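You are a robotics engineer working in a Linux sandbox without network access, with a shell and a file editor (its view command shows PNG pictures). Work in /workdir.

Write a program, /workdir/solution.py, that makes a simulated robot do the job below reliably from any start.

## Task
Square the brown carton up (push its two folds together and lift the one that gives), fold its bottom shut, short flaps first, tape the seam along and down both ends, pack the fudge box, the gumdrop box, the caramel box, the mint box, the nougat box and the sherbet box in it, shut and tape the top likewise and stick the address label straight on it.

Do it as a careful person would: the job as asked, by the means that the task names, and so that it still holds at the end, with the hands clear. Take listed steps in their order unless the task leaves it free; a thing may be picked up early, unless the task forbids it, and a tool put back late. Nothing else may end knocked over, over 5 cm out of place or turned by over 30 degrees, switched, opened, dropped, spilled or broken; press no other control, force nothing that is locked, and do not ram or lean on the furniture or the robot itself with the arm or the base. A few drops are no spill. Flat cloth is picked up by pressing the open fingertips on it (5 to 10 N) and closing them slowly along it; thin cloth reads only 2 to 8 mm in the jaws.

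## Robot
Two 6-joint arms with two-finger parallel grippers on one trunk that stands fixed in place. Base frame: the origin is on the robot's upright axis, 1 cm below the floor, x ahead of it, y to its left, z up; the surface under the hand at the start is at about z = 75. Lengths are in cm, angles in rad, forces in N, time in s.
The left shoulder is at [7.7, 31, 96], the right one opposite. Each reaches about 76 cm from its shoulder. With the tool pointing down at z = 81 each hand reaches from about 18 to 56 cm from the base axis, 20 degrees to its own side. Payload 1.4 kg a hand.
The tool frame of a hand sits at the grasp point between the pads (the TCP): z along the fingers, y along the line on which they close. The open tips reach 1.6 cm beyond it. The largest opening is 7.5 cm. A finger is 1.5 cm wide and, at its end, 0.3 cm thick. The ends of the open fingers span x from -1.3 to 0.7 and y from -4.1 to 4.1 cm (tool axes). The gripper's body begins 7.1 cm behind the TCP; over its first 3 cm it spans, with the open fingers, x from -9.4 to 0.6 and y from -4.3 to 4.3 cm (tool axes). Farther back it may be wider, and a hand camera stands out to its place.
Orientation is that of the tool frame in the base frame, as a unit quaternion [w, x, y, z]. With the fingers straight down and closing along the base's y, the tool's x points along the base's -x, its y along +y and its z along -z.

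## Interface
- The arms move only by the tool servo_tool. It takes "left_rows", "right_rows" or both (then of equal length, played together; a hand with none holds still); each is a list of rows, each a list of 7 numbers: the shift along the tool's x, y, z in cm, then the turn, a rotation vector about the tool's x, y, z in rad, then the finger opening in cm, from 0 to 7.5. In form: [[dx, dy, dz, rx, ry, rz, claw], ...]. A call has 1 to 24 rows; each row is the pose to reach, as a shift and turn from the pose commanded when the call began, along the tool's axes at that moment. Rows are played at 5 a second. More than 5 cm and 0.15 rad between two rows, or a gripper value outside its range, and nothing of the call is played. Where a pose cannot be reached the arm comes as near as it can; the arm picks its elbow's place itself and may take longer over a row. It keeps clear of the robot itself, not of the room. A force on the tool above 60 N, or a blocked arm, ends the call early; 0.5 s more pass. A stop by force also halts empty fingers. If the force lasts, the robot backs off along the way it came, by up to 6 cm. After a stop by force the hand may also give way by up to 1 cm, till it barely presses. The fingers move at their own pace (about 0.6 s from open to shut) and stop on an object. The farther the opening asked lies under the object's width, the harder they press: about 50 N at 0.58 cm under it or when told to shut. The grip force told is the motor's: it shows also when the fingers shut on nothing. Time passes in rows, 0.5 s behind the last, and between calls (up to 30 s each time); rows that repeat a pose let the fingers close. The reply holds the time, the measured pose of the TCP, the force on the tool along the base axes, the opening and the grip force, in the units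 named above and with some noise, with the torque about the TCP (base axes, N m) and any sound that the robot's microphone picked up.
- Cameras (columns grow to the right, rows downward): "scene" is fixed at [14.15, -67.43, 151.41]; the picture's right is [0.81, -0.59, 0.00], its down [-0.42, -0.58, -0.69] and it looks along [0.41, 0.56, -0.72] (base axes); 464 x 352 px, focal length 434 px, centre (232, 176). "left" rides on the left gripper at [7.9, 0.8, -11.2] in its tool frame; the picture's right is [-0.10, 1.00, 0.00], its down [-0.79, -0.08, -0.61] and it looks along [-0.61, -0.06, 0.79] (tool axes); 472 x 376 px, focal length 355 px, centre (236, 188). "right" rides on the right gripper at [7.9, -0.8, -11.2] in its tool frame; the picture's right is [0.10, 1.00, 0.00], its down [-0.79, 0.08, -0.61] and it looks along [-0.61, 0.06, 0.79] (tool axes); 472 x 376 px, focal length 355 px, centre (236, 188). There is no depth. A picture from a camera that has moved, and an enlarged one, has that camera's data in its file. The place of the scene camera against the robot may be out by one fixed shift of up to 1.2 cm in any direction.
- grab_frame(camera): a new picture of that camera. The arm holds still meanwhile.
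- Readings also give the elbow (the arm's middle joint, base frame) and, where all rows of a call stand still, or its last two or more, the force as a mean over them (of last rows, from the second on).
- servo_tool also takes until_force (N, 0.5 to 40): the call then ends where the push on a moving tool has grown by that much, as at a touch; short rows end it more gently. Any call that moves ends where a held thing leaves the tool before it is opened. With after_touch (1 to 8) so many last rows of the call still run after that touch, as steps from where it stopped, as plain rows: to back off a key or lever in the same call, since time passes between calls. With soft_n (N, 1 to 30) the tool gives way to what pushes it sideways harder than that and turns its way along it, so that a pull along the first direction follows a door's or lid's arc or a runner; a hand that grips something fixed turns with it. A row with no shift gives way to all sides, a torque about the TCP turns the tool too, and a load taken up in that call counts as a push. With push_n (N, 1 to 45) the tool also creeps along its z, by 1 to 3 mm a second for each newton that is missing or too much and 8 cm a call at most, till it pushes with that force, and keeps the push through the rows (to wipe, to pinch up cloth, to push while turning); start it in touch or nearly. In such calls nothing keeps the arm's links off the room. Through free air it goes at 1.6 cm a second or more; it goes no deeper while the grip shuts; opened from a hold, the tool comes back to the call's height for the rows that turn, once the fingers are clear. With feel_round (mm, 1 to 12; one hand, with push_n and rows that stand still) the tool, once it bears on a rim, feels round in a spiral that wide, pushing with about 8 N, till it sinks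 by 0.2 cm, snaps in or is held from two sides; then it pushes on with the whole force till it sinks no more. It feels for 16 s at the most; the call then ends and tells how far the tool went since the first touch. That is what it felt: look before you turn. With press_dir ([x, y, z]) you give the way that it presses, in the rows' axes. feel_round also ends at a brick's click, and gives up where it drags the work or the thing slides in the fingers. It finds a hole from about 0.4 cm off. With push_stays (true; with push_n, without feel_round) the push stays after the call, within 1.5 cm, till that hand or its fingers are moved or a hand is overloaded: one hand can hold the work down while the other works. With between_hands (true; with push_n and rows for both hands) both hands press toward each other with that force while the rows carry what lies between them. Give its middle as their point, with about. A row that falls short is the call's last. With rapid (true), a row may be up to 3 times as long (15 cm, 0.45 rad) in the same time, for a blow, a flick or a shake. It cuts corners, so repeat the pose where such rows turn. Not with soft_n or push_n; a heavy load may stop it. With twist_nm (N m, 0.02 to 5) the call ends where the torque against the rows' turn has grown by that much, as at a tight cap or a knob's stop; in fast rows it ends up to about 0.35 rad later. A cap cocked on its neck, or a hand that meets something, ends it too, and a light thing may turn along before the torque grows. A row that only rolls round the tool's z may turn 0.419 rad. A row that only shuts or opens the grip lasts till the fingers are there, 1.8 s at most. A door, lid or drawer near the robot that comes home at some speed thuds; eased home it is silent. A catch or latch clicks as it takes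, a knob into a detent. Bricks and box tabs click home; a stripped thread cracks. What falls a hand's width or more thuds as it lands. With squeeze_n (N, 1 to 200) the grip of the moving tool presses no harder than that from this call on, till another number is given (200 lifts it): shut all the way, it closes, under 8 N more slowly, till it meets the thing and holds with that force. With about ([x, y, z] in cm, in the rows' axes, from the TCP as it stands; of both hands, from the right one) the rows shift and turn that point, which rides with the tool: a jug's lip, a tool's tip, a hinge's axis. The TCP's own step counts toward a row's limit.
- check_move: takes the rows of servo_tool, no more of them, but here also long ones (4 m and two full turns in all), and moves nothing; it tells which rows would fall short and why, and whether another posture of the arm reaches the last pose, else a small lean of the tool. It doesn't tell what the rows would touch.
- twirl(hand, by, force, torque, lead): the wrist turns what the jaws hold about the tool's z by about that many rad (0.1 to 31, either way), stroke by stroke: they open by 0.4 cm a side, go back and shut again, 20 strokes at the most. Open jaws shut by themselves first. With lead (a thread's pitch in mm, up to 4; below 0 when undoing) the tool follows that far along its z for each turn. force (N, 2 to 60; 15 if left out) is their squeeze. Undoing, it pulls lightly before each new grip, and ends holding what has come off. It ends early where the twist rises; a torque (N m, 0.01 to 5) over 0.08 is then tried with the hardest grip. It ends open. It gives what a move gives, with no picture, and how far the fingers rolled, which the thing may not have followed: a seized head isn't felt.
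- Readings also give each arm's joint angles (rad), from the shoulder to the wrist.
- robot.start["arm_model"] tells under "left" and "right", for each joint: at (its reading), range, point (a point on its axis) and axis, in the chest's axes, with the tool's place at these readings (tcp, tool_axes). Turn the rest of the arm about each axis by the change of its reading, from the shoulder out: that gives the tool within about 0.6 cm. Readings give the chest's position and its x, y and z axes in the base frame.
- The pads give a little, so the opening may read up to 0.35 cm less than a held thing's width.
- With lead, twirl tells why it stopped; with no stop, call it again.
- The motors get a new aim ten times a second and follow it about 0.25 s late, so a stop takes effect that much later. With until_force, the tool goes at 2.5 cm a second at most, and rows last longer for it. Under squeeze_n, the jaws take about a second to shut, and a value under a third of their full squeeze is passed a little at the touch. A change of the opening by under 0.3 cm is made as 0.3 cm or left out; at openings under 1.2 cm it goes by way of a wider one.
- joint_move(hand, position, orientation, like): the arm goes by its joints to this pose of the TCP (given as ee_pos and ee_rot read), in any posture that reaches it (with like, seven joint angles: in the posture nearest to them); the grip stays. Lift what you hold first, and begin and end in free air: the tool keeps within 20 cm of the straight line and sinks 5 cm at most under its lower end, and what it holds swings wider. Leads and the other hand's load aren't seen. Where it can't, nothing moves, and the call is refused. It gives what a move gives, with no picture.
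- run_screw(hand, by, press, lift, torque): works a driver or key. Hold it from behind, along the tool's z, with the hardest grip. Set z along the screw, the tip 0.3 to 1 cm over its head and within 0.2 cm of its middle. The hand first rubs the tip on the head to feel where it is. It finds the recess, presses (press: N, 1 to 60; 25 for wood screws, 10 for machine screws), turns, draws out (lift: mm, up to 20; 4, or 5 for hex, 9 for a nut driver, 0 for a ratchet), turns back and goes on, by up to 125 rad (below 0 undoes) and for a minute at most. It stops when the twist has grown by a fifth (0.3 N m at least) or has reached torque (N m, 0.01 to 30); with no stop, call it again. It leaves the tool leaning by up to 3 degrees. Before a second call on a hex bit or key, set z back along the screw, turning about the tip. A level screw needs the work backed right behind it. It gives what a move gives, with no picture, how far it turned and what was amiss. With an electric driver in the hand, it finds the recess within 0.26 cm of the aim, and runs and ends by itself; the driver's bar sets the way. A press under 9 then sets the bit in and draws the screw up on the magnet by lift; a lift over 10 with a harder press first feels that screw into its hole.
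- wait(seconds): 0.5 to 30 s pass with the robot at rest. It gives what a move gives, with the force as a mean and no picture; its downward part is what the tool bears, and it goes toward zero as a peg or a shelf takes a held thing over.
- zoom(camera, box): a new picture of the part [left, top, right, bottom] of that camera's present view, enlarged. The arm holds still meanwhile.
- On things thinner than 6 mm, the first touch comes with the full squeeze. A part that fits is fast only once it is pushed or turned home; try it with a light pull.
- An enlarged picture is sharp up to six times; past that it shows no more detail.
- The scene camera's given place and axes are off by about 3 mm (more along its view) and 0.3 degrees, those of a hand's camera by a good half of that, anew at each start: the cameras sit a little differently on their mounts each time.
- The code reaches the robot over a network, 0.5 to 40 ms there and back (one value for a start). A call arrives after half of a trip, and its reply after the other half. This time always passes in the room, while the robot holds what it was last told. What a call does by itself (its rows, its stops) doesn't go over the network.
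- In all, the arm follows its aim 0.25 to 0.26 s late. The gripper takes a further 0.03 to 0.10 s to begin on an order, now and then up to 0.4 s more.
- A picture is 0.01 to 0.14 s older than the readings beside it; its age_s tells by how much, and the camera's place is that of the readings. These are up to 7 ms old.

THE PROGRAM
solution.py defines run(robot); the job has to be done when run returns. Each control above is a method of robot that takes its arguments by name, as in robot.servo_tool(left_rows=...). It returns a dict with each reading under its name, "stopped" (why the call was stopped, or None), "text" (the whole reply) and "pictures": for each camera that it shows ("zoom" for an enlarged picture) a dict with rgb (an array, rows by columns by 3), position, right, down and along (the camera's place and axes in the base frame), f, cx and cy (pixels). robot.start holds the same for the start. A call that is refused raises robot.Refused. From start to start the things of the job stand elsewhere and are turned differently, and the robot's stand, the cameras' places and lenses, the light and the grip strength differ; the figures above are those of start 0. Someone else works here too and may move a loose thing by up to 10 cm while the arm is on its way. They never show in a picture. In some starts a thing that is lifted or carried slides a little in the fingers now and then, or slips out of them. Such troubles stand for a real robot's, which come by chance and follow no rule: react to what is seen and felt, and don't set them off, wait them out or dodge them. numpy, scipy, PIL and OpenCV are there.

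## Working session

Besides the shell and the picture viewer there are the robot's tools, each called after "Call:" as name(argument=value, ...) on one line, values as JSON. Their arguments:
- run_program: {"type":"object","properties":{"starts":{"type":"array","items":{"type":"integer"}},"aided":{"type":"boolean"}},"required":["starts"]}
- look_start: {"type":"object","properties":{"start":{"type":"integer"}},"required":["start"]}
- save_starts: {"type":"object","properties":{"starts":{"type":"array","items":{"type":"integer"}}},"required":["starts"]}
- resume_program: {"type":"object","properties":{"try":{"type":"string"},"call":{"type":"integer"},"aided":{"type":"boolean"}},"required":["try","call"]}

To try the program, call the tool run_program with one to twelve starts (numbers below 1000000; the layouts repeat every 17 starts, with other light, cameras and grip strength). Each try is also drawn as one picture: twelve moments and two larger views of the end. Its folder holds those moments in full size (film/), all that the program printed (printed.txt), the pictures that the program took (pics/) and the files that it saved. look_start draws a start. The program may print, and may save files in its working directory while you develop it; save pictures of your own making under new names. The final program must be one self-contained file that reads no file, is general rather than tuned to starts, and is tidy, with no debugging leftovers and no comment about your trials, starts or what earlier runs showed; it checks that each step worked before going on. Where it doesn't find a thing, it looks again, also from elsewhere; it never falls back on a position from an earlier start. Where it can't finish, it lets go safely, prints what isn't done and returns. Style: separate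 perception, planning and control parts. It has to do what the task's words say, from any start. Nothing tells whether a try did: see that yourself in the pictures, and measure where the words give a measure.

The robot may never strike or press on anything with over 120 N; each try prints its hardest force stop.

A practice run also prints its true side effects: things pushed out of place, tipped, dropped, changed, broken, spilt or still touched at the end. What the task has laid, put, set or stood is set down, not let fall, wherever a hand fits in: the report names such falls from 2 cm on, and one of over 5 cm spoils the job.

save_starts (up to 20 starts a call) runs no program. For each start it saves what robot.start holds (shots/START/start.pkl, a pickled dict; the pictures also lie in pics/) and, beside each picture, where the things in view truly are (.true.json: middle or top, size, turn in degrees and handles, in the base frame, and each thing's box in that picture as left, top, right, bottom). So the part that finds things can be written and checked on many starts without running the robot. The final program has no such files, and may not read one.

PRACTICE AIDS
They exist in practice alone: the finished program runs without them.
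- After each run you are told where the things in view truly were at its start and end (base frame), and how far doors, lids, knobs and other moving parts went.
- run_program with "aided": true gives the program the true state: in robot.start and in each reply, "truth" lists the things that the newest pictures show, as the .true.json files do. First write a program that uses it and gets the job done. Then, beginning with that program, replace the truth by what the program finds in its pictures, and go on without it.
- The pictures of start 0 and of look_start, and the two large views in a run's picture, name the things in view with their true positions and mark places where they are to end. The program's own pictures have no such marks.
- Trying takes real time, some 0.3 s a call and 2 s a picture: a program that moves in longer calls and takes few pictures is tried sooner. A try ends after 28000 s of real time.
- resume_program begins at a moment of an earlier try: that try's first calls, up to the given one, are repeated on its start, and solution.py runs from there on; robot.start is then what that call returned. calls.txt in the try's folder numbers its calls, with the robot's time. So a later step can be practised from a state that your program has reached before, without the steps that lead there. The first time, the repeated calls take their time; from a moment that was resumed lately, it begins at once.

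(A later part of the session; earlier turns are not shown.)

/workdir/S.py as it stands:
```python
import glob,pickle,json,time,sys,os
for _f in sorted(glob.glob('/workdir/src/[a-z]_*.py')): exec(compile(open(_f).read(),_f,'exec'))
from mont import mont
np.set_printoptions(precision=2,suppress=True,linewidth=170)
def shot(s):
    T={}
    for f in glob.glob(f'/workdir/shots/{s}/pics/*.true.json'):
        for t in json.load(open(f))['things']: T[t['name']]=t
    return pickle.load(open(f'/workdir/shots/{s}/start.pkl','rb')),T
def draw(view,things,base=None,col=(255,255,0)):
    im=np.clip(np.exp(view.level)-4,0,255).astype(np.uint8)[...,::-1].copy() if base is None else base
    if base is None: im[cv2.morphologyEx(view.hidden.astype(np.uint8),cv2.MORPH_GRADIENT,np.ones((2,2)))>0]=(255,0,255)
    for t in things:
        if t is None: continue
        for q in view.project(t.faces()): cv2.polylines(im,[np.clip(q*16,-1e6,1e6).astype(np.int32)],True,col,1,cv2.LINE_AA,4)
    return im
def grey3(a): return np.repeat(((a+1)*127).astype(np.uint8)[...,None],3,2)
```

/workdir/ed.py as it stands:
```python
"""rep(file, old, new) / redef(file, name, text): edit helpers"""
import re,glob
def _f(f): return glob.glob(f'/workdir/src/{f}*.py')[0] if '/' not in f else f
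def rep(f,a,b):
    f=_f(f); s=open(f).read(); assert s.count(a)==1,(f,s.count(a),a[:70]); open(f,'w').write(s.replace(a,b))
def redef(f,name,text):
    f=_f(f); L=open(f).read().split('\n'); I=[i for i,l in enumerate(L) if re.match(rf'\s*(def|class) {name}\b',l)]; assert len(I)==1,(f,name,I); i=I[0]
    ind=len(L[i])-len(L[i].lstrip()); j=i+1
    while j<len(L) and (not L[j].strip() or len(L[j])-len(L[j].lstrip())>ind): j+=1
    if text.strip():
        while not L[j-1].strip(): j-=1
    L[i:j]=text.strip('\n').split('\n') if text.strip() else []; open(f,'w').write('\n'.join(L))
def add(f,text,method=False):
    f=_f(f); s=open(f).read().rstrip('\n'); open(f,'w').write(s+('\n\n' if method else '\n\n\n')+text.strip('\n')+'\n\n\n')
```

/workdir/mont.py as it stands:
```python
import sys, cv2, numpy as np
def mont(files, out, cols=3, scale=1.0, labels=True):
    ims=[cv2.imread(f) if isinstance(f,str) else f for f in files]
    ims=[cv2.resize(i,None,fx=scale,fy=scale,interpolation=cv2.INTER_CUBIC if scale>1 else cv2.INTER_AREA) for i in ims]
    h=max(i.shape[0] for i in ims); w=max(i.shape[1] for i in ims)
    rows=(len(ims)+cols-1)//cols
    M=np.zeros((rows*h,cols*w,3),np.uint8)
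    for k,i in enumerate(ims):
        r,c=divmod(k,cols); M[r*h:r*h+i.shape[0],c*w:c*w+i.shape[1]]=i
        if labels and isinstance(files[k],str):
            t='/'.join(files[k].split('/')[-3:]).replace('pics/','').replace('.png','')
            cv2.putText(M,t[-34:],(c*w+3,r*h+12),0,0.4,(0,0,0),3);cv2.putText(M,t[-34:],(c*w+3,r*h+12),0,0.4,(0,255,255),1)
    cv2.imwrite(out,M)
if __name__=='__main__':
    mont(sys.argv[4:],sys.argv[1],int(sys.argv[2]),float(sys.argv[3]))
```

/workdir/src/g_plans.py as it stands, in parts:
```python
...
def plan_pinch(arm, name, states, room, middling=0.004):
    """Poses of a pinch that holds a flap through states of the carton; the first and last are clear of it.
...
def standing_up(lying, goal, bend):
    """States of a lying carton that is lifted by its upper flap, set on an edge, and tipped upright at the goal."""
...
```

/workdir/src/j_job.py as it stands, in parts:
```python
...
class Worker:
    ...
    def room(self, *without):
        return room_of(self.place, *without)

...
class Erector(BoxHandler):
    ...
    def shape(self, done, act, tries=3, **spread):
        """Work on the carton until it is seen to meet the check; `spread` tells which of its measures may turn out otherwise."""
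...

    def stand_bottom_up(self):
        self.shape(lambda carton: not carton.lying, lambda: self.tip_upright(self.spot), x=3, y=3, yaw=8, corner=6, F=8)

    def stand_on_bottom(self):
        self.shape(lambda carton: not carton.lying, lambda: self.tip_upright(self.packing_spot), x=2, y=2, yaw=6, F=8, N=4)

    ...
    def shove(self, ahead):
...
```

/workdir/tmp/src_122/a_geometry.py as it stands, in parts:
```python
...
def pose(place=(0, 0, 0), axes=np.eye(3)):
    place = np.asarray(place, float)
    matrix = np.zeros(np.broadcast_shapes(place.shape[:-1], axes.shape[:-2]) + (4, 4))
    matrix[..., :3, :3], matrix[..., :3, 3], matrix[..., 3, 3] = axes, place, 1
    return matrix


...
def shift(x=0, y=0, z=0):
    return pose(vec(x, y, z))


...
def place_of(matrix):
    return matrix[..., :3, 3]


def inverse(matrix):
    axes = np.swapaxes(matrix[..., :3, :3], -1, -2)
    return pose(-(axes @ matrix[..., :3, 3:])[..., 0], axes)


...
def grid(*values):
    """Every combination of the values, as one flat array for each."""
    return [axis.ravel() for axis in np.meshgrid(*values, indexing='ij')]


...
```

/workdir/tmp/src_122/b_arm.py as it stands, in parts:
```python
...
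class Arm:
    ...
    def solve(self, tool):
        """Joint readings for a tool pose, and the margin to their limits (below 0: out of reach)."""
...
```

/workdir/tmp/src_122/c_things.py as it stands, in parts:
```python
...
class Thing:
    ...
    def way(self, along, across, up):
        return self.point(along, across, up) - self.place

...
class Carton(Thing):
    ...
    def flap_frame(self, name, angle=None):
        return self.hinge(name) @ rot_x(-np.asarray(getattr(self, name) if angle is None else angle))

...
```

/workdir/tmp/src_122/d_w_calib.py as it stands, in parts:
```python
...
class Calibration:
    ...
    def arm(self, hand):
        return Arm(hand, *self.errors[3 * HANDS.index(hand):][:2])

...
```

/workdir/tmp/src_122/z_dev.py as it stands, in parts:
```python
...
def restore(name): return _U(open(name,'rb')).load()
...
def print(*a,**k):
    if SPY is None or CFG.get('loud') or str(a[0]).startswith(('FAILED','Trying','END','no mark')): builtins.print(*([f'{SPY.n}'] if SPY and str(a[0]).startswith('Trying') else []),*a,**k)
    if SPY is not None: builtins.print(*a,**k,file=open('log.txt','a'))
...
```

```bash
cd /workdir && cat src/h_control.py; ./show standing_up rate_paths best_of flap_pinch; cat dryr.py
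```

```text
# =============================================================================================
# Control: driving the two arms
# =============================================================================================

@contextlib.contextmanager
def heedless_of_slips():
    """The robot stops a move when a thing that was between both pads comes free. Here that is no trouble."""
    try:
        yield
    except Trouble as trouble:
        if 'left the tool' not in str(trouble):
            raise


class Hands:
    """Moves the tools to true poses; the arm models turn these into what the motors should read."""

    def __init__(self, robot):
        self.robot = robot
        self.reading = dict(robot.start)
        self.ideal = {hand: Arm(hand) for hand in HANDS}
        self.arm = dict(self.ideal)
        self.order = {hand: self.read_pose(hand) for hand in HANDS}
        self.sent = dict(self.order)
        self.sense = dict.fromkeys(HANDS, np.zeros(6))
        self.gap = dict.fromkeys(HANDS, OPEN)
        self.load = dict.fromkeys(HANDS)
        self.pinching = dict.fromkeys(HANDS, False)
        self.holding_down = dict.fromkeys(HANDS, False)
        self.adrift = set()

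    def call(self, control, **arguments):
        try:
            reply = getattr(self.robot, control)(**arguments)
        except self.robot.Refused as refusal:
            raise Trouble(f'{control} was refused: {refusal}') from refusal
        self.reading.update(reply)
        return reply

    def read_pose(self, hand):
        w, x, y, z = self.reading[f'{hand}_ee_rot']
        return pose(self.reading[f'{hand}_ee_pos'], Rotation.from_quat([x, y, z, w]).as_matrix())

    def joints(self, hand):
        return self.ideal[hand].solve(self.read_pose(hand))[0]

    def ordered_joints(self, hand):
        return self.ideal[hand].solve(self.order[hand])[0]

    def tool(self, hand):
        return self.arm[hand].tool(self.joints(hand))

    def fingertip(self, hand):
        return apply(self.tool(hand), FINGERTIP)

    def opening(self, hand):
        return self.reading[f'{hand}_finger_gap']

    def squeeze(self, hand):
        return self.reading[f'{hand}_finger_force']

    def holds(self, hand):
        """Whether the fingers, told once more to shut, still meet something thick."""
        self.play({hand: [self.order[hand]] * 8})
        return self.opening(hand) > 1

    def busy(self, hand):
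        return self.pinching[hand] or self.holding_down[hand]

    def balls(self, hand):
        """They cover the arm as it is and as it is aimed, since the robot keeps the aims of its arms apart."""
        middles, radii = self.arm[hand].balls(np.array([self.joints(hand), self.ordered_joints(hand)]), self.opening(hand), self.load[hand])
        return np.vstack(middles), np.tile(radii, 2)

    def pressing(self, hand, tool, force):
        return self.arm[hand].exerting(tool, (force, FINGERTIP))

    def wait(self, seconds):
        self.call('wait', seconds=seconds)

    def move(self, step=3., turn=0.13, **goals):
        """Straight through the poses given for each hand, by at most `step` and `turn` a row."""
        corners = {hand: [self.order[hand]] for hand in goals}
        for hand, tools in goals.items():
            joints, margins = self.arm[hand].solve(np.reshape(tools, (-1, 4, 4)))
            if margins.min() < -0.15:
                raise Trouble(f'a pose is out of the {hand} arm\'s reach')
            corners[hand] += list(self.ideal[hand].tool(np.clip(joints, *JOINT_RANGE)))
        self.play(in_steps(corners, step, turn))

    def lower(self, hand, tool, heights):
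        """Down by way of these heights over the pose, making up for what the hand strays; gives how high it stays."""
        trim = np.zeros(3)
        for goal in shift(z=heights) @ tool:
            self.move(**{hand: pose(trim) @ goal}, step=1.2)
            miss = place_of(goal - self.tool(hand))
            trim = np.clip(trim + miss, -1.5, 1.5)
        return -miss[2]

    def insist(self, **goals):
        """A move of open fingers that goes on when card comes free of them."""
        with heedless_of_slips():
            return self.move(**goals)
        self.move(**goals)

    def play(self, paths, **options):
        aims = {}
        for hand, path in paths.items():
            aims[hand], self.sense[hand] = self.ideal[hand].leading(np.array([self.order[hand], *path]), self.sense[hand])
            aims[hand][0] = self.sent[hand]
        aims = in_steps(aims, 4.95, 0.148)
        count = len(next(iter(aims.values())))
        for batch in np.array_split(np.arange(count), -(-count // 24)):
            self.send({hand: [poses[index] for index in batch] for hand, poses in aims.items()}, **options)
        self.order.update({hand: path[-1] for hand, path in paths.items()})

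    def send(self, aims, gaps=None, **options):
        reply = self.call('servo_tool', **options, **{f'{hand}_rows': self.rows(hand, aims[hand], gaps) for hand in aims})
        self.adrift.update(hand for hand in HANDS if reply['stopped'] or f'{hand} hand out of reach' in reply['text'])
        self.sent.update({hand: aims[hand][-1] for hand in aims})
        if reply['stopped']:
            for hand in aims:
                self.count_from(hand, self.read_pose(hand))
            raise Trouble(f'a move was cut short ({reply["stopped"]})')

    def count_from(self, hand, order):
        self.order[hand], self.sent[hand], self.sense[hand] = order, order, np.zeros(6)

    def aim_anew(self, hand, order):
        """After a stop or a shortfall, the pose from which the robot counts its rows is not known. This sets it."""
        x, y, z, w = Rotation.from_matrix(order[:3, :3]).as_quat().tolist()
        self.count_from(hand, self.read_pose(hand))
        with contextlib.suppress(Trouble):
            if not self.call('joint_move', hand=hand, position=place_of(order).tolist(), orientation=[w, x, y, z])['stopped']:
                self.count_from(hand, order)
                self.adrift.remove(hand)

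    def rows(self, hand, aims, gaps):
        start = self.sent[hand]
        return [[*apply(inverse(start), place_of(aim)).round(4).tolist(), *turn_between(start, aim).round(6).tolist(), float(gap)]
                for aim, gap in zip(aims, gaps or itertools.repeat(self.gap[hand]))]

    def grip(self, squeeze=200, **gaps):
        gaps = {hand: gap for hand, gap in gaps.items() if gap != self.gap[hand]}
        if gaps:
            self.gap.update(gaps)
            self.play({hand: [self.order[hand]] for hand in gaps}, squeeze_n=squeeze)

    def grip_gently(self, hand, widths, enough=GENTLE + 0.3, trials=3):
        """Take hold of thin card whose width is in about this range; gives whether the fingers met it."""
        start = min(OPEN - 0.4, max(widths) + 0.8)
        for trial in range(trials + 1):
            start = self.close_on_card(hand, start, min(widths) - 0.6, enough)
            if not start or trial == trials or self.keeps_hold(hand, enough - 0.7):
                return bool(start)

    def limit_squeeze(self, hand):
        """From now on the jaws give way rather than press much harder than they do."""
        self.grip(max(GENTLE, self.squeeze(hand) - 3), **{hand: 0})

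    def close_on_card(self, hand, start, least, enough):
        """The jaws close by steps of 0.3 cm, and a whole step into the card would crush it.

        So single steps are taken from ever narrower openings, till one squeezes enough. Gives where that step began.
        """
        while start > least:
            self.gap[hand] = start
            with heedless_of_slips():
                self.send({hand: [self.sent[hand]] * 2}, gaps=[start + 0.4, start])
            before = self.opening(hand)
            start = min(start, before + 0.02)
            with heedless_of_slips():
                self.grip(**{hand: before - 0.21})
            if self.squeeze(hand) > enough:
                return start
            stepped = before - self.opening(hand) > 0.06
            start -= np.clip(stepped * (enough + 0.7 - self.squeeze(hand)) / 38, 0.03, 0.1)
        return None

    def keeps_hold(self, hand, enough):
        """Lift a little. A thing that was gripped askew settles between the pads, and is then put down again."""
        order = self.order[hand]
        with heedless_of_slips():
            self.play({hand: list(shift(z=[0.6, 1.2, 1.8, 1.8]) @ order)})
            if self.squeeze(hand) > enough:
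                return True
        with heedless_of_slips():
            self.play({hand: [order] * 2})
        return False

    def pinch(self, hand):
        self.pinching[hand] = True
        self.grip(**{hand: 0})

    def unpinch(self, hand, clear):
        self.grip(**{hand: PINCH_GAP})
        self.pinching[hand] = False
        self.move(**{hand: clear}, step=2)

    def draw_back(self, hand, distance, way=None):
        """Along the fingers or the given way, as far as the arm can."""
        tool = self.tool(hand)
        tools = pose(np.outer(np.linspace(0, distance, 9), -tool[:3, 2] if way is None else unit(way))) @ tool
        self.move(**{hand: tools[max(0, np.cumprod(self.arm[hand].solve(tools)[1] > -0.02).sum() - 1)]}, step=2)

    def travel(self, hand, goal, room, step=4.5):
        """To a tool pose or a posture, round whatever is in the room."""
        arm = self.arm[hand]
        if goal.ndim == 2:
            goal, margin = arm.solve(goal)
            if margin < -0.03:
                raise Trouble(f'a goal is out of the {hand} arm\'s reach')
        if hand in self.adrift:
            self.aim_anew(hand, self.read_pose(hand))
        start, goal = np.clip([self.ordered_joints(hand), goal], *JOINT_RANGE)
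        if np.abs(goal - start).max() < 0.003:
            return
        room = replace(room, balls=self.balls(OTHER[hand]))
        poses = self.ideal[hand].tool(plan_route(arm, start, goal, room, self.opening(hand), self.load[hand]))
        path = [poses[0]]
        for before, after in zip(poses, poses[1:]):
            if norm(place_of(after) - place_of(path[-1])) > step or norm(turn_between(path[-1], after)) > 0.032 * step:
                path.append(before)
        self.play({hand: path[1:] + [poses[-1]]})
        miss = norm(place_of(poses[-1] - self.read_pose(hand)))
        if miss > 2.5 and self.load[hand] is None:
            self.adrift.add(hand)
        if hand in self.adrift:
            if miss > 4:
                raise Trouble(f'the {hand} arm fell short of its goal')
            self.aim_anew(hand, poses[-1])


# g_plans.py
def standing_up(lying, goal, bend):
    """States of a lying carton that is lifted by its upper flap, set on an edge, and tipped upright at the goal."""
    upright, half_width = replace(lying, lying=False), lying.width / 2 + CARD
    first = lying.frame @ shift(y=lying.flap / 2 - lying.rim / 2)
    last = goal.frame @ shift(y=-half_width)
    states = [(np.eye(4), replace(lying, F=-bend))]
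    for tilt, part, lift in ((75, 0, 1), (60, 0.15, 2.5), (50, 0.6, 2.5), (43, 1, 2), (43, 1, -0.2), (30, 1, -0.2),
                             (15, 1, -0.1), (0, 1, 0)):
        tipped = rot_x(tilt) @ shift(y=half_width)
        swing = min(0, apply(tipped, [0, half_width, lying.rim])[1])
        motion = blend(first, last, part) @ shift(0, -swing, lift) @ tipped
        states.append((motion @ inverse(upright.frame), replace(upright, F=-bend * tilt / 90)))
    return states
# f_planning.py
def rate_paths(arm, paths, rooms, gap, touching=2, load=None):
    """Comfort of each path of tool poses: its joint margin, or less where it passes close to a thing.

    `rooms` is one room, or one for each pose. The last `touching` balls of the fingers may touch.
    """
    joints, margins = arm.solve(paths)
    comfort = np.minimum(margins.min(-1), 0.35)
    comfort[np.abs(np.diff(joints, axis=-2, prepend=joints[:, :1])).max((-1, -2)) > 2] = -1
    for index in range(paths.shape[1]):
        room = rooms[index] if isinstance(rooms, list) else rooms
        alive = comfort > 0
        if not alive.any():
            break
        clearances = room.clearances(*arm.balls(joints[alive, index], gap, load))[:, :-touching or None]
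        comfort[alive] = np.minimum(comfort[alive], 0.15 + 0.2 * clearances.min(-1))
    return np.where(comfort > 0, comfort, -np.inf)
# f_planning.py
def best_of(comfort, what):
    if not np.isfinite(comfort).any():
        raise NoWay(f'there is no way to {what}')
    return int(np.argmax(comfort))
# g_plans.py
def flap_pinch(carton, name, along, slant, flip, depth, angle=None):
    """The tool with its pads on both faces of a flap, the fingers slanting along its crease."""
    return carton.flap_frame(name, angle) @ shift(along, 0, carton.flap - depth) @ rot_y(180 - slant) @ rot_z(flip)
"""dryr.py markfile: kinematic run of the present build from a saved mark"""
import sys; A=sys.argv[1:]; sys.argv=sys.argv[:1]
from dry import *
for x in open('tmp/extras').read().split(): exec(compile(open(x).read(),x,'exec'),S.__dict__)
J,first=restore(A[0])[:2]; S.JOB=J; R=Fake(13); J.hands.robot=R; N=Job(R)
for a,b in ((J,N),(J.hands,N.hands),(J.eyes,N.eyes),(J.place,N.place)): a.__dict__.update({**b.__dict__,**a.__dict__})
R.jump(J.hands); S.print=print if len(A)>1 else S.print
for what,step in J.steps()[first:]:
    t0=time.time(); step(); print(what,f'{time.time()-t0:.0f}s',*OUT,end=' | '); del OUT[:]
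```

```bash
cd /workdir && ./show plan_slide plan_turn plan_roll plan_squaring_spot plan_rolling_spot wall_touch plan_shove; grep -n "^def " src/g_plans.py | cut -c1-110; sed -n 1,175p src/c_things.py
```

```text
# g_plans.py
def plan_slide(arm, hand, carton, goal, room, squeeze):
    """Poses in which a gripping fingertip takes the carton along by the middle of a wall."""
    frames, rooms = wall_touches(hand, carton, goal, 0, room)
    for least in (0.2, 0):
        with contextlib.suppress(NoWay):
            return plan_touch(arm, frames, rooms, SIDE[hand] * squeeze * Y, least=least)
    return plan_touch(arm, frames, rooms, SIDE[hand] * squeeze * Y, tip_lead)
# g_plans.py
def plan_turn(arm, hand, carton, goal, room, squeeze):
    """Poses in which a fingertip turns the carton on the spot, by one end of a wall."""
    along = 0.35 * carton.length * SIDE[hand] * np.sign(goal.yaw - carton.yaw)
    return plan_touch(arm, *wall_touches(hand, carton, goal, along, room), SIDE[hand] * squeeze * Y, tip_lead)
# g_plans.py
def plan_roll(arm, hand, carton, goal, room, squeeze):
    """Poses of the fingertip on this hand's end wall; the first and last are clear of it.

    The carton is tilted onto its far edge, drawn back, and laid over that edge at the goal. The left
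    fingertip grips and turns with it until it is past its balance; the right one is a smooth pivot.
    """
    first, last = carton.frame @ shift(y=carton.width / 2 + CARD), goal.frame @ shift(y=-carton.top / 2)
    most, quality = (60, tip_grip) if hand == 'left' else (0, tip_glide)
    frames, rooms = [], []
    for tilt, part, out in [(0, 0, 3), (0, 0, 0.6), (10, 0, 0.6), *((tilt, 1, 0.6) for tilt in (10, 28, 44, 60, 75, 90)), (90, 1, 3)]:
        lift = np.interp(tilt, (10, 28, 44, 60, 90), (0, 0.7, 0.1, 0.1, -0.6))
        motion = blend(first, last, part) @ shift(z=lift) @ rot_x(-tilt) @ inverse(first)
        frames.append(motion @ carton.frame @ shift(SIDE[hand] * (carton.end + out), -4, 14) @ rot_x(max(0, tilt - most)))
        rooms.append(room.plus(Block(motion @ block.frame, block.half) for block in carton.blocks()))
    return plan_touch(arm, frames, rooms, -SIDE[hand] * squeeze * X, quality)
# g_plans.py
def plan_squaring_spot(place, spot):
    """Where to slide the flat carton, with room at both folds for a finger."""
    carton = place.carton
    x, y, yaw = grid(np.arange(38, 52, 1.5), np.arange(-22, 12, 2), np.arange(-100, -74, 5))
    ways = [replace(carton, x=carton.x + part * (x - carton.x), y=carton.y + part * (y - carton.y),
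                    yaw=carton.yaw + part * (yaw - carton.yaw)) for part in (0.2, 0.5, 0.8, 1)]
    fixed, goals = [place.label, place.gun, place.board], ways[-1]
    space = [distance_to(fixed, way.patch((-21, 21), (-14, 14))).min(1) for way in ways]
    merit = (np.minimum(np.min(space, 0), 2) + np.minimum(space[-1], 4)
             + np.minimum(distance_to(fixed, goals.point(22, 0, 1.5)), 7)
             + np.minimum(place.inside_edges(goals.patch((-21, 4), (-14, 14))).min(1), 0)
             - 0.1 * np.hypot(x - spot.x + 1, y - spot.y) - 0.05 * np.abs(yaw + 87))
    return goals.moved_to(goals.frame[merit.argmax()])
# g_plans.py
def plan_rolling_spot(place, spot):
    """Where the carton comes to lie when it has been drawn back and rolled away from the robot."""
    x, y, yaw = grid(np.arange(38, 56), np.arange(-10, 11, 2), np.arange(-85, -29, 5))
    goals = replace(spot, x=x, y=y, yaw=yaw, lying=True, other_end_shut=True)
    ground = goals.patch((-12.5, 12.5), (-26, 9.5))
    space = np.min([distance_to([place.label, place.board], ground).min(1), PEDESTAL.distance(ground + 9 * UP).min(1),
                    place.inside_edges(goals.patch((-11, 11), (-9.5, -9))).min(1)], 0)
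    merit = np.minimum(space, 2.5) - 0.03 * np.abs(yaw - spot.yaw + 18) - 0.1 * np.hypot(x - spot.x - 2, y - spot.y - 7)
    return goals.moved_to(goals.frame[merit.argmax()])
# g_plans.py
def plan_shove(arm, carton, goal, room):
    """Poses in which the open fingers push the carton along by its left end; the first and last are clear of it."""
    pitch, flip = grid(np.arange(25, 76, 5), [0, 180])
    ways = carton, carton, goal, goal
    paths = np.stack([fingertip_at(way.point(-way.end - out, 0, 4.5), way.frame @ rot_y(180 - pitch) @ rot_z(flip))
                      for way, out in zip(ways, (3, 0.3, 0.3, 3))], 1)
    return paths[best_of(rate_paths(arm, paths, [room.plus(way.blocks()) for way in ways], OPEN, 4), 'push the carton along')]
5:def from_above(tools, height):
13:def rate_gun_grasps(arm, room, gun, *goals):
26:def plan_gun_grasp(arm, room, gun, *goals):
32:def slipped(grasp, slide, droop):
38:def gun_load(grasp):
42:def gun_on_seam(carton, along, up, dip):
51:def rate_work_spots(arms, place, upright):
70:def plan_closing_spot(arms, place, upright):
76:def plan_packing_spot(arms, place):
83:def plan_gun_rest(arm, place, spot):
98:def plan_squaring_spot(place, spot):
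113:def plan_rolling_spot(place, spot):
124:def fold_touch(carton, hand, pitch, corner=0., up=0., out=0.):
133:def fold_clasp(carton, hand, pitch, up=0., out=0.):
143:def fold_straddle(carton, pitch, corner, up, gap, out=0.):
155:def plan_fold_pitch(arm, poses, room, gap, liked=15):
162:def flap_pinch(carton, name, along, slant, flip, depth, angle=None):
170:def plan_pinch(arm, name, states, room, middling=0.004):
193:def folding(carton, name, angle):
198:def standing_up(lying, goal, bend):
213:def wall_touches(hand, carton, goal, along, room):
224:def plan_slide(arm, hand, carton, goal, room, squeeze):
233:def plan_shove(arm, carton, goal, room):
242:def plan_prop(arm, carton, room):
250:def plan_turn(arm, hand, carton, goal, room, squeeze):
256:def plan_roll(arm, hand, carton, goal, room, squeeze):
273:def box_grasps(box, along, pitch, flip, roll=0, skew=0):
280:def box_load(box, in_tool):
287:def rate_picks(arm, box, room, neat):
305:def rate_hands(arms, box, place, room):
311:def plan_transfer(arm, box, goals, merits, room, goal_room, release, neat):
320:def busy_ground(*areas):
325:def free_spots(arm, box, place, busy, room):
345:def handover_spots(box, carton):
353:def awkwardness(box, shoulder):
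360:def plan_nudge(arms, thing, place, lengths, merit):
381:def plan_box_nudge(arms, box, place):
387:def plan_gun_nudge(arms, place, rest):
399:def sliding_ways(arms, box, place):
411:def plan_drag(arms, box, place):
426:def plan_tow(arms, box, place):
445:def plan_flap_push(arm, hand, name, states, rooms, across=0.):
453:def plan_flap_press(arm, hand, carton, name, room):
466:def plan_far_hold(arm, carton, room):
477:def plan_last_dip(arm, carton, grasp, room):
484:def plan_late_hold(arm, carton, room, force):
492:def plan_seam_hold(arm, carton, room):
500:def packing_place(carton, box):
519:def plan_entry(arm, carton, put, drop, room, gap):
534:def label_pinch(face, tilt, slant, flip):
540:def peeling(label, pinch, heights):
546:def righted(arm, pinch, label, goal):
552:def plan_labelling(arms, place):
573:def plan_dabbing(arms, place, label, force):
# =============================================================================================
# Models of the things
# =============================================================================================

CARD = 0.3          # thickness of the carton's card
FLAPS = 'NRFL'      # near, right, far and left, as the robot sees them; N and F are the long ones


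def sprung_back(angle):
    """Where a flap comes to rest after it has been held at the angle for some seconds."""
    return 0.64 * (angle - 9 * np.sign(angle))


def rectangle(length, width):
    return CORNERS[FACES[-1]] * [length / 2, width / 2, 0]


@dataclass(frozen=True)
class Thing:
    """Something on the table. While it is being looked for, its fields may be arrays of guesses."""
    x: float
    y: float
    table: float
    yaw: float
    scale: float = 1.

    frame = property(lambda self: shift(self.x, self.y, self.table) @ rot_z(self.yaw))
    place = property(lambda self: vec(self.x, self.y, self.table))

    def point(self, along, across, up):
        return self.place + (self.frame[..., :3, :3] @ vec(along, across, up)[..., None])[..., 0]

    def way(self, along, across, up):
        return self.point(along, across, up) - self.place

    def moved_to(self, frame):
        return replace(self, x=frame[0, 3], y=frame[1, 3], yaw=bearing(frame[:3, 0]))

    def set_at(self, frame):
        """The same, and at the frame's height."""
        return replace(self.moved_to(frame), table=frame[2, 3])

    def is_near(self, other, distance, angle):
        return norm(self.place - other.place) < distance and abs(wrap(self.yaw - other.yaw)) < angle

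    def ground(self):
        """Points just over the table under the corners and sides of its blocks."""
        points = np.vstack([apply(block.frame, block.half * vec(*grid([-1, 0, 1], [-1, 0, 1]), 0)) for block in self.blocks()])
        return vec(points[:, 0], points[:, 1], self.table + 1.5)

    def pushed(self, spot, far):
        """The thing after a push along x of a frame that is given in its own. Unless that aims at its footing, it turns."""
        middle, radius = self.footing
        ahead, beside, _ = apply(inverse(spot), middle) + 1e-4
        lever = beside + radius ** 2 / beside
        pivot = spot @ shift(ahead, lever)
        return self.moved_to(self.frame @ pivot @ rot_z(np.degrees(far / lever)) @ inverse(pivot))

    def patch(self, along, across, step=3.):
        """Points just over the table that cover a rectangle, given by its limits in this thing's frame."""
        spans = [np.linspace(*limits, int(np.ptp(limits) / step) + 2) for limits in (along, across)]
        return apply(self.frame, vec(*grid(*spans), 1.5))


@dataclass(frozen=True)
class Carton(Thing):
    """The carton. Its frame is on the table under its middle, x along its length to the right.

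    The flap angles are those of the end that is worked on, from 0 (open) to 90 (shut). That end is
    on top, or faces the robot while the carton is lying.
    """
    corner: float = 2.          # angle between the walls: 0 flat, 90 square
    N: float = 0.
    R: float = 0.
    F: float = 0.
    L: float = 0.
    lying: bool = True
    other_end_shut: bool = False
    contents: tuple = ()        # boxes in their places, in the carton's frame
    strays: tuple = ()          # boxes that have fallen in somewhere else

    length = property(lambda self: 24.0 * self.scale)       # inside measures
    width = property(lambda self: 17.0 * self.scale)
    wall = property(lambda self: 10.1 * self.scale)
    flap = property(lambda self: self.width / 2)
    rim = property(lambda self: self.wall + (CARD / 2 if self.other_end_shut else self.flap))
    top = property(lambda self: self.rim + CARD / 2)        # of the shut long flaps
    end = property(lambda self: self.length / 2 + CARD)     # x of the right wall's outside

    def span(self, name):
        return self.length if name in 'NF' else self.width

    def holds(self, box):
        return (np.abs(apply(inverse(self.frame), box.place))[:2] < (self.length / 2, self.width / 2)).all()

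    def opened_to(self, corner):
        """The lying carton after its walls have swung up, the lowest one staying in place."""
        moved = self.frame @ shift(self.width / 2 * (cos(corner) - cos(self.corner)))
        return replace(self.moved_to(moved), corner=corner)

    def rolled(self):
        """The carton with a taped bottom: on its side if it stood bottom up, and the other way round."""
        return replace(self, lying=not self.lying, other_end_shut=not self.lying, **dict.fromkeys(FLAPS, 90. * self.lying))

    def hinge(self, name):
        """Frame in the middle of a flap's crease: x along it, y inward, z along the open flap."""
        tube = self.frame
        if self.lying:
            whole = self.rim + self.flap
            tube = tube @ shift(0, whole / 2, CARD + self.width / 2 * sin(self.corner)) @ rot_x(90)
        if name in 'FL':
            tube = tube @ rot_z(180)
        if name in 'NF':
            middle = shift(-self.width / 2 * cos(self.corner), -self.width / 2 * sin(self.corner), self.rim)
        else:
            middle = shift(self.length / 2, 0, self.rim - CARD) @ rot_z(self.corner)
        return tube @ middle @ shift(y=-CARD / 2)

    def flap_frame(self, name, angle=None):
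        return self.hinge(name) @ rot_x(-np.asarray(getattr(self, name) if angle is None else angle))

    def panels(self):
        """Frame, half width and half height of the four walls and then of the four flaps."""
        heights = [self.rim if name in 'NF' else self.rim - 1.5 * CARD for name in FLAPS]
        walls = [(self.hinge(name) @ shift(z=-height / 2), self.span(name) / 2, height / 2)
                 for name, height in zip(FLAPS, heights)]
        return walls + [(self.flap_frame(name) @ shift(z=self.flap / 2), self.span(name) / 2 - CARD, self.flap / 2)
                        for name in FLAPS]

    def faces(self):
        outsides = [apply(frame, vec(wide, CARD / 2, high)[..., None, :] * CORNERS[FACES[2]])
                    for frame, wide, high in self.panels()]
        if self.other_end_shut and not self.lying:
            outsides.append(apply(self.frame, rectangle(self.length, self.width)))
        return np.stack(np.broadcast_arrays(*outsides), -3)

    def blocks(self, without=''):
        card = [Block(frame, vec(wide, CARD / 2, high))
                for name, (frame, wide, high) in zip('....' + FLAPS, self.panels()) if name not in without]
        return card + [Block(self.frame @ box.middle, box.size / 2) for box in self.contents + self.strays]

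    def sweep(self, name):
        """Blocks that cover the way of a flap as it is shut."""
        return [replace(self, **{name: angle}).blocks()[4 + FLAPS.index(name)] for angle in range(15, 91, 15)]


@dataclass(frozen=True)
class Box(Thing):
    """A box of sweets, with x along its longer side on the table."""
    shape: tuple = (7.5, 5., 3.)

    size = property(lambda self: np.multiply.outer(self.scale, self.shape))
    middle = property(lambda self: self.frame @ shift(z=self.size[..., 2] / 2))
    top = property(lambda self: self.table + self.size[2])
    on_edge = property(lambda self: self.size[2] > self.size[1])
    footing = property(lambda self: (np.zeros(3), self.size[0] / 2))     # middle and radius of where it rubs on the table

    def blocks(self):
        return [Block(self.middle, self.size / 2)]

    def push_spots(self):
        """In the middle and near the ends of each side, so low that the box does not topple."""
        side, end = grid(np.arange(4), [-1, 0, 1])
        return rot_z(90 * side) @ shift(-self.size[side % 2] / 2 - 0.5, end * (self.size[1 - side % 2] / 2 - 1.1), 1.2)

    def leaning(self):
        """For a box on edge: a frame from which it tips onto a broad face, in the frame that it then has."""
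        length, width, height = self.size
        return rot_z(90 * (height > length)) @ shift(0, -height / 2, 0.2) @ rot_x(-50) @ shift(0, -width / 2)

    def width_in(self, tool):
        """The opening at which both pads meet the box, which is wider if they are askew."""
        square = abs(tool[:3, 1] @ self.middle[:3, 1])
        return (self.size[1] + 1.5 * np.sqrt(max(0, 1 - square ** 2))) / square
```

```bash
cd /workdir && export PYTHONPATH=$PYTHONPATH:.:tmp OMP_NUM_THREADS=1 OPENBLAS_NUM_THREADS=1 && ./show wall_touches plan_touch tip_grip tip_lead Arm | head -190; cat > tmp/u1.py <<'E'
from S import *
J,_,_,_=restore('runs/123_start206/mark3.pkl')
c0=J.place.carton; arm=J.hands.arm['left']; print(c0.x,c0.y,c0.yaw,c0.corner,J.spot.x,J.spot.y,J.spot.yaw)
for dx in (-3,0,3):
  for y in (2,5,8,10,12,15,18):
    carton=replace(c0,y=y,x=c0.x+dx); J.place.carton=carton
    states=standing_up(carton,J.spot,30)
    try: _,first,*tools,clear=plan_pinch(arm,'F',states,J.room(carton),0.03)
    except NoWay: print(dx,y,'noway'); continue
    bent, straight = (place_of(state.flap_frame('F') @ shift(z=carton.flap - 1.5)) for state in (states[0][1], carton))
    astride = pose(straight - bent) @ first
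    hovers = pose(carton.way(*grid([0, 3, -3], [-5, -4, -3], 0))) @ astride
    f=inverse(carton.frame)@first
    print(dx,y,f[:3,3].round(1),f[:3,2].round(2),'first',arm.solve(first)[1].round(2),'astride',arm.solve(astride)[1].round(2),arm.solve(hovers)[1].round(2), place_of(astride).round(1))
E
python tmp/u1.py
```

```text
# g_plans.py
def wall_touches(hand, carton, goal, along, room):
    """A point on a long wall as the standing carton goes to the goal, and the rooms; the first and last are clear of it.

    The left hand has the far wall, the right one the near wall.
    """
    ways = [carton.moved_to(blend(carton.frame, goal.frame, part)) for part in (0, 0, 0.5, 1, 1)]
    frames = [way.frame @ shift(along, -SIDE[hand] * (carton.width / 2 + CARD + out), carton.rim - 3.5)
              for way, out in zip(ways, (3, 0, 0, 0, 3))]
    return frames, [room.plus(way.blocks()) for way in ways]
# f_planning.py
def plan_touch(arm, frames, rooms, force, quality=tip_grip, least=0.):
    """Poses in which a shut fingertip rides with the frames and can exert the force at their origin.

    The force is given in the frames' axes; the touch has at least the given quality.
    """
    worth = quality(ATTITUDES, force)
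    paths = np.array(frames) @ fingertip_at(np.zeros(3), ATTITUDES[worth > least])[:, None]
    comfort = rate_paths(arm, paths, rooms, 0, 4)
    alive = np.isfinite(comfort)
    aims = arm.straining(paths[alive], (frames[0][:3, :3] @ force, FINGERTIP))
    strain = joint_margin(aims).min(1) + 0.05
    if isinstance(rooms, Room) and rooms.balls:
        strain = np.minimum(strain, 0.1 * rooms.apart(*arm.balls(aims[:, 0], 0)).min(1) - 0.1)
    comfort[alive] = np.where(strain > 0, np.minimum(comfort[alive], strain), -np.inf)
    return paths[best_of(comfort + (np.minimum(worth, 0.1) + 0.1 * worth)[worth > least], 'put a fingertip there')]
# b_arm.py
def tip_grip(attitude, way):
    """Above 0 if a fingertip that presses this way touches with its rubber end."""
    edge, side, end = np.moveaxis(unit(way) @ attitude[..., :3, :3], -1, 0)
    return np.where(end > 0, 1 - np.hypot(edge / np.where(edge > 0, 0.64, 0.45), side / 0.9), -1)
# b_arm.py
def tip_lead(attitude, way):
    """Above 0 if it does not trail so much that the finger's flank would ride up on the thing."""
    return attitude[..., :3, 2] @ unit(way) + 0.15
# b_arm.py
class Arm:
    """Kinematics of one arm, given the errors of its mount and of its joint readings."""

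    def __init__(self, hand, mount_error=np.zeros(6), joint_error=np.zeros(6)):
        self.base = shift(6, -30 * SIDE[hand], 96) @ twist(mount_error)
        self.joint_error = np.radians(joint_error)

    def chain(self, joints):
        """Tool pose, and the points shoulder, elbow, wrist, hand root and wrist motor."""
        q = np.moveaxis(joints + self.joint_error, -1, 0)
        swing = self.base[:3, :3] @ spin(2, q[0])
        shoulder = place_of(self.base) + 2 * swing[..., 0]
        elbow = shoulder + UPPER_ARM * (swing @ spin(1, q[1]))[..., 2]
        wrist = elbow + FOREARM * (swing @ spin(1, q[1] + q[2] - ELBOW_SET))[..., 2]
        link = swing @ spin(1, q[1] + q[2] + q[3])
        root = wrist + WRIST_LINK * link[..., 2]
        axes = link @ spin(0, q[4]) @ spin(2, q[5])
        return pose(root + axes @ WRIST_TO_TOOL, axes), (shoulder, elbow, wrist, root, root - 6.5 * link[..., 0])

    def tool(self, joints):
        return self.chain(joints)[0]

    def solve(self, tool):
        """Joint readings for a tool pose, and the margin to their limits (below 0: out of reach)."""
        local = inverse(self.base) @ tool
        root = apply(local, -WRIST_TO_TOOL)
        swing = np.arctan2(root[..., 1], root[..., 0])
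        axes = spin(2, -swing) @ local[..., :3, :3]
        pitch = np.arctan2(axes[..., 0, 2], axes[..., 2, 2]) % (2 * np.pi)
        out = norm(root[..., :2]) - 2 - WRIST_LINK * np.sin(pitch)
        up = root[..., 2] - WRIST_LINK * np.cos(pitch)
        span = np.hypot(out, up)
        bend = np.arccos(np.clip((span ** 2 - UPPER_ARM ** 2 - FOREARM ** 2) / (2 * UPPER_ARM * FOREARM), -1, cos(LEAST_BEND)))
        lean = np.arctan2(out, up) - np.arctan2(FOREARM * np.sin(bend), UPPER_ARM + FOREARM * np.cos(bend))
        joints = np.stack([swing, lean, bend + ELBOW_SET, pitch - lean - bend - ELBOW_SET,
                           -np.arcsin(np.clip(axes[..., 1, 2], -1, 1)),
                           np.arctan2(axes[..., 1, 0], axes[..., 1, 1])], -1) - self.joint_error
        return joints, np.minimum(joint_margin(joints), (UPPER_ARM + FOREARM - span) / 10)

    def casing(self, joints):
        """Points on parts that come near nothing but may hide things: the arm's foot, and the crook of its forearm."""
        shoulder, elbow, wrist, *_ = self.chain(joints)[1]
        outward = unit(np.cross(wrist - elbow, np.cross(elbow - shoulder, wrist - elbow)))
        return np.vstack([place_of(self.base) + np.outer([-5, 0, 5], UP),
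                          elbow + np.outer([0.05, 0.25, 0.45], wrist - elbow) + np.outer([5.5, 4.5, 3.3], outward)])

    def balls(self, joints, gap, load=None):
        """Middles and radii of balls that cover the load, arm and hand; the fingertips come last."""
        tool, (shoulder, elbow, wrist, root, motor) = self.chain(joints)
        parts = np.linspace(0.2, 1, 5)
        links = np.stack([shoulder + part * (elbow - shoulder) for part in parts[1:]]
                         + [elbow + part * (wrist - elbow) for part in parts] + [root, motor], -2)
        finger = FINGER_BALLS + [0, gap / 2, 0, 0]
        fingers = np.stack([finger, finger * [1, -1, 1, 1]], 1).reshape(-1, 4)
        local = np.vstack(([] if load is None else [load]) + [HAND_BALLS, fingers])
        return (np.concatenate([links, apply(tool, local[:, :3])], -2),
                np.r_[np.full(links.shape[-2] - 2, LINK_RADIUS), 3.4, 3.4, local[:, 3]])

    def swept(self, tools, gap=0., load=None):
        """The balls of all these tool poses together."""
        middles, radii = self.balls(self.solve(np.reshape(tools, (-1, 4, 4)))[0], gap, load)
        return middles.reshape(-1, 3), np.tile(radii, len(middles))

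    def straining(self, tool, *forces):
        """The joint angles to aim at so that the soft arm, stopped at `tool`, exerts each (force, tool point)."""
        joints = self.solve(tool)[0]
        changes = (self.tool(joints[..., None, :] + 1e-5 * np.eye(6)) - self.tool(joints)[..., None, :, :]) / 1e-5
        return joints + sum(apply(changes, point) @ force for force, point in forces) / STIFFNESS

    def exerting(self, tool, *forces):
        return self.tool(self.straining(tool, *forces))

    def leading(self, tools, sense):
        """Aims that lead the poses by what the joints trail. `sense` tells which way each last moved; gives that anew."""
        joints, senses = self.solve(tools)[0], [sense]
        for change in np.diff(joints, axis=0):
            senses.append(np.clip(senses[-1] + change / 0.007, -1, 1))
        reach = norm(place_of(tools - self.base)[:, :2])
        ahead = joints + senses * (FRICTION + np.outer(reach, LOAD_FRICTION))
        return self.tool(np.clip(ahead, *JOINT_RANGE)), senses[-1]
38.81194138932761 12.232343303824413 -85.97375064782875 92.87193178757596 40.0 -5.0 -40.98251697336466
-3 2 [ -2.8 -10.6  20.7] [ 0.74  0.58 -0.33] first 0.2 astride 0.11 [0.12 0.11 0.11 0.22 0.22 0.21 0.03 0.02 0.01] [24.1  4.  92.1]
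-3 5 [ -0.4 -10.6  20.7] [ 0.74  0.58 -0.33] first 0.19 astride 0.09 [ 0.1   0.09  0.09  0.2   0.19  0.19  0.01  0.   -0.  ] [24.3  4.6 92.1]
-3 8 [ -0.4 -10.6  20.7] [ 0.74  0.58 -0.33] first 0.11 astride 0.0 [ 0.01  0.   -0.    0.1   0.09  0.09 -0.06 -0.07 -0.07] [24.3  7.6 92.1]
-3 10 [ -0.4 -10.6  20.7] [ 0.74  0.58 -0.33] first 0.07 astride -0.05 [-0.04 -0.05 -0.05  0.03  0.03  0.03 -0.08 -0.09 -0.1 ] [24.3  9.6 92.1]
-3 12 [ -0.4 -10.6  20.7] [ 0.74  0.58 -0.33] first 0.05 astride -0.09 [-0.07 -0.08 -0.09 -0.02 -0.03 -0.03 -0.08 -0.09 -0.1 ] [24.3 11.6 92.1]
-3 15 [ -0.4 -10.6  20.7] [ 0.74  0.58 -0.33] first 0.03 astride -0.11 [-0.08 -0.09 -0.1  -0.08 -0.08 -0.09 -0.33 -0.36 -0.35] [24.3 14.6 92.1]
-3 18 noway
0 2 [ -2.8 -10.6  20.7] [ 0.74  0.58 -0.33] first 0.23 astride 0.14 [0.11 0.12 0.12 0.22 0.22 0.23 0.02 0.02 0.02] [27.1  4.  92.1]
0 5 [ -0.4 -10.6  20.7] [ 0.74  0.58 -0.33] first 0.22 astride 0.13 [0.09 0.1  0.1  0.2  0.2  0.2  0.   0.   0.01] [27.3  4.6 92.1]
0 8 [ -0.4 -10.6  20.7] [ 0.74  0.58 -0.33] first 0.14 astride 0.04 [ 0.    0.    0.01  0.09  0.1   0.1  -0.07 -0.07 -0.07] [27.3  7.6 92.1]
0 10 [ -0.4 -10.6  20.7] [ 0.74  0.58 -0.33] first 0.1 astride -0.02 [-0.05 -0.05 -0.04  0.03  0.03  0.04 -0.1  -0.1  -0.1 ] [27.3  9.6 92.1]
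0 12 [ -0.4 -10.6  20.7] [ 0.74  0.58 -0.33] first 0.07 astride -0.06 [-0.09 -0.09 -0.08 -0.03 -0.02 -0.02 -0.1  -0.11 -0.11] [27.3 11.6 92.1]
0 15 [ -0.4 -10.6  20.7] [ 0.74  0.58 -0.33] first 0.04 astride -0.1 [-0.11 -0.11 -0.11 -0.09 -0.09 -0.08 -0.28 -0.21 -0.1 ] [27.3 14.6 92.1]
0 18 [ -0.4 -10.6  20.7] [ 0.74  0.58 -0.33] first 0.04 astride -0.11 [-0.27 -0.19 -0.1  -0.11 -0.11 -0.11 -0.49 -0.38 -0.26] [27.3 17.6 92.1]
3 2 [ -2.8 -10.6  20.7] [ 0.74  0.58 -0.33] first 0.28 astride 0.19 [0.13 0.14 0.15 0.24 0.25 0.26 0.04 0.04 0.05] [30.1  4.  92.1]
3 5 [ -2.8 -10.6  20.7] [ 0.74  0.58 -0.33] first 0.2 astride 0.1 [ 0.04  0.05  0.06  0.13  0.14  0.15 -0.04 -0.04 -0.03] [30.1  7.  92.1]
3 8 [ -0.4 -10.6  20.7] [ 0.74  0.58 -0.33] first 0.19 astride 0.09 [ 0.02  0.03  0.04  0.12  0.12  0.14 -0.06 -0.05 -0.04] [30.3  7.6 92.1]
3 10 [ -0.4 -10.6  20.7] [ 0.74  0.58 -0.33] first 0.15 astride 0.04 [-0.03 -0.02 -0.01  0.05  0.06  0.07 -0.09 -0.09 -0.07] [30.3  9.6 92.1]
3 12 [ -0.4 -10.6  20.7] [ 0.74  0.58 -0.33] first 0.12 astride -0.0 [-0.08 -0.07 -0.05 -0.    0.01  0.02 -0.11 -0.11 -0.1 ] [30.3 11.6 92.1]
3 15 [ -0.4 -10.6  20.7] [ 0.74  0.58 -0.33] first 0.08 astride -0.05 [-0.11 -0.11 -0.1  -0.07 -0.06 -0.05 -0.11 -0.11 -0.11] [30.3 14.6 92.1]
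3 18 [ -0.4 -10.6  20.7] [ 0.74  0.58 -0.33] first 0.07 astride -0.07 [-0.11 -0.11 -0.11 -0.11 -0.1  -0.1  -0.12 -0.09 -0.09] [30.3 17.6 92.1]
```

```bash
cd /workdir && for d in runs/1[12][0-9]_start*; do s=${d##*start}; l=$(grep -B1 "^#3 " $d/log.txt 2>/dev/null | head -1 | grep -o "T(.*"); [ -n "$l" ] && echo "$((s%17)) $d $l"; done | sort -n | awk '{print $1,$3,$5}' | awk '{a[$1]=a[$1]" "$2} END{for(k in a) print k,a[k]}' | sort -n | cut -c1-200
```

```text
0  T(44.6,-8.5,-96) T(45.2,-5.3,-95) T(45.1,-5.1,-95) T(45.1,-4.2,-92) T(45.1,-6.7,-97)
1  T(43.7,-7.8,-95) T(44.4,-6.9,-98) T(43.8,-3.9,-94) T(43.3,-4.1,-94) T(42.8,-4.3,-96) T(43.2,-6.0,-93) T(43.5,-3.8,-94) T(43.7,-6.0,-93) T(46.8,3.1,-83)
2  T(40.8,11.9,-87) T(39.4,10.5,-89) T(38.6,10.3,-85) T(39.6,9.9,-84) T(38.9,12.2,-86)
3  T(40.1,2.4,-86) T(47.7,17.3,-84) T(40.3,5.1,-82) T(40.3,4.4,-84) T(40.0,5.1,-82) T(40.5,2.6,-84) T(40.0,4.8,-83) T(40.4,4.7,-83)
4  T(40.8,4.5,-83) T(40.8,4.7,-84) T(41.3,4.8,-83) T(40.6,3.9,-84) T(40.8,2.9,-86) T(40.4,2.1,-84) T(40.7,1.5,-86)
5  T(41.2,3.0,-88) T(40.9,2.6,-86) T(41.3,3.2,-86) T(40.8,3.1,-86) T(40.4,4.0,-87) T(41.0,3.6,-85) T(40.9,4.4,-82)
6  T(41.5,4.6,-85) T(40.8,4.9,-84) T(40.3,4.4,-83) T(41.0,2.0,-86) T(41.2,4.7,-83) T(40.8,5.2,-83) T(41.6,3.9,-87) T(41.3,4.7,-85) T(41.8,3.5,-88)
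7  T(38.9,2.6,-99) T(40.2,3.8,-97) T(39.3,2.9,-100) T(38.5,-3.7,-98) T(39.3,4.0,-97)
8  T(40.4,1.7,-86) T(41.4,4.4,-85) T(41.2,3.8,-85) T(41.3,1.6,-85) T(40.9,3.8,-84)
9  T(44.2,-1.6,-87) T(43.3,-2.7,-87) T(43.1,-3.1,-87) T(43.2,-3.6,-88) T(43.5,4.1,-83) T(43.8,-2.1,-86) T(43.1,-3.2,-87) T(43.0,-3.1,-88)
10  T(47.5,-2.9,-92) T(46.9,-3.4,-92) T(44.8,-3.6,-94) T(46.3,-3.3,-93)
11  T(39.0,3.6,-84) T(38.8,3.8,-84) T(38.9,1.8,-87) T(38.7,2.6,-84) T(39.2,1.8,-83) T(39.3,2.0,-83)
12  T(40.7,2.2,-85) T(41.0,3.5,-85) T(41.8,3.5,-84) T(40.9,2.5,-86)
13  T(39.9,5.0,-82) T(40.7,3.3,-85) T(40.7,3.0,-84) T(40.4,4.7,-82)
14  T(47.5,-2.2,-96) T(47.8,-3.6,-92) T(47.9,-3.1,-95) T(47.1,-4.3,-97)
15  T(39.7,4.8,-92) T(38.6,3.1,-89) T(39.9,2.6,-92) T(39.5,2.1,-94)
16  T(41.6,2.1,-89) T(41.5,0.6,-89) T(42.7,0.9,-87) T(42.6,3.9,-89)
```

```bash
cd /workdir && export PYTHONPATH=$PYTHONPATH:.:tmp OMP_NUM_THREADS=1 OPENBLAS_NUM_THREADS=1 && cp -r src tmp/src_123 && python - <<'E'
from ed import *
rep('j_','''    def stand_bottom_up(self):
        self.shape(''','''    def stand_bottom_up(self):
        """Far to the left, the left arm is too cramped for this. From there the carton is pushed to where it lay flat."""
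        with contextlib.suppress(Trouble):
            self.shape(lambda carton: carton.y < 7.5, lambda: self.shove(min(12, self.place.carton.y - 3.5)), 2, y=3, corner=4)
        self.shape(''')
E
./build; python dryr.py runs/123_start206/mark3.pkl 2>&1 | cut -c1-900; grep -n "print(" src/[a-y]_*.py
```

```text
stand it bottom up 1s | fold the short bottom flaps 2s | fold the long bottom flaps 2s | tape the bottom 1s | lay the carton on its side 0s | stand it on its bottom 0s | spread the top flaps 0s | pack the fudge box 0s | pack the gumdrop box 0s | pack the caramel box 0s | pack the mint box 0s | pack the nougat box 1s | pack the sherbet box 0s | fold the short top flaps 2s | fold the long top flaps 2s | tape the top 1s | stick the label on 1s | put the tape gun back 0s | take the hands clear 0s | 
src/i_eyes.py:269:            print('   tape', np.round(depths * 100))
src/j_job.py:39:                print(f'Trying again: {trouble}')
src/j_job.py:1117:            print(f'Stopped, as {trouble}. Not done: ' + '; '.join(what for what, _ in steps[index:]))
src/j_job.py:1119:    print('The carton is packed, taped and labelled.')
```

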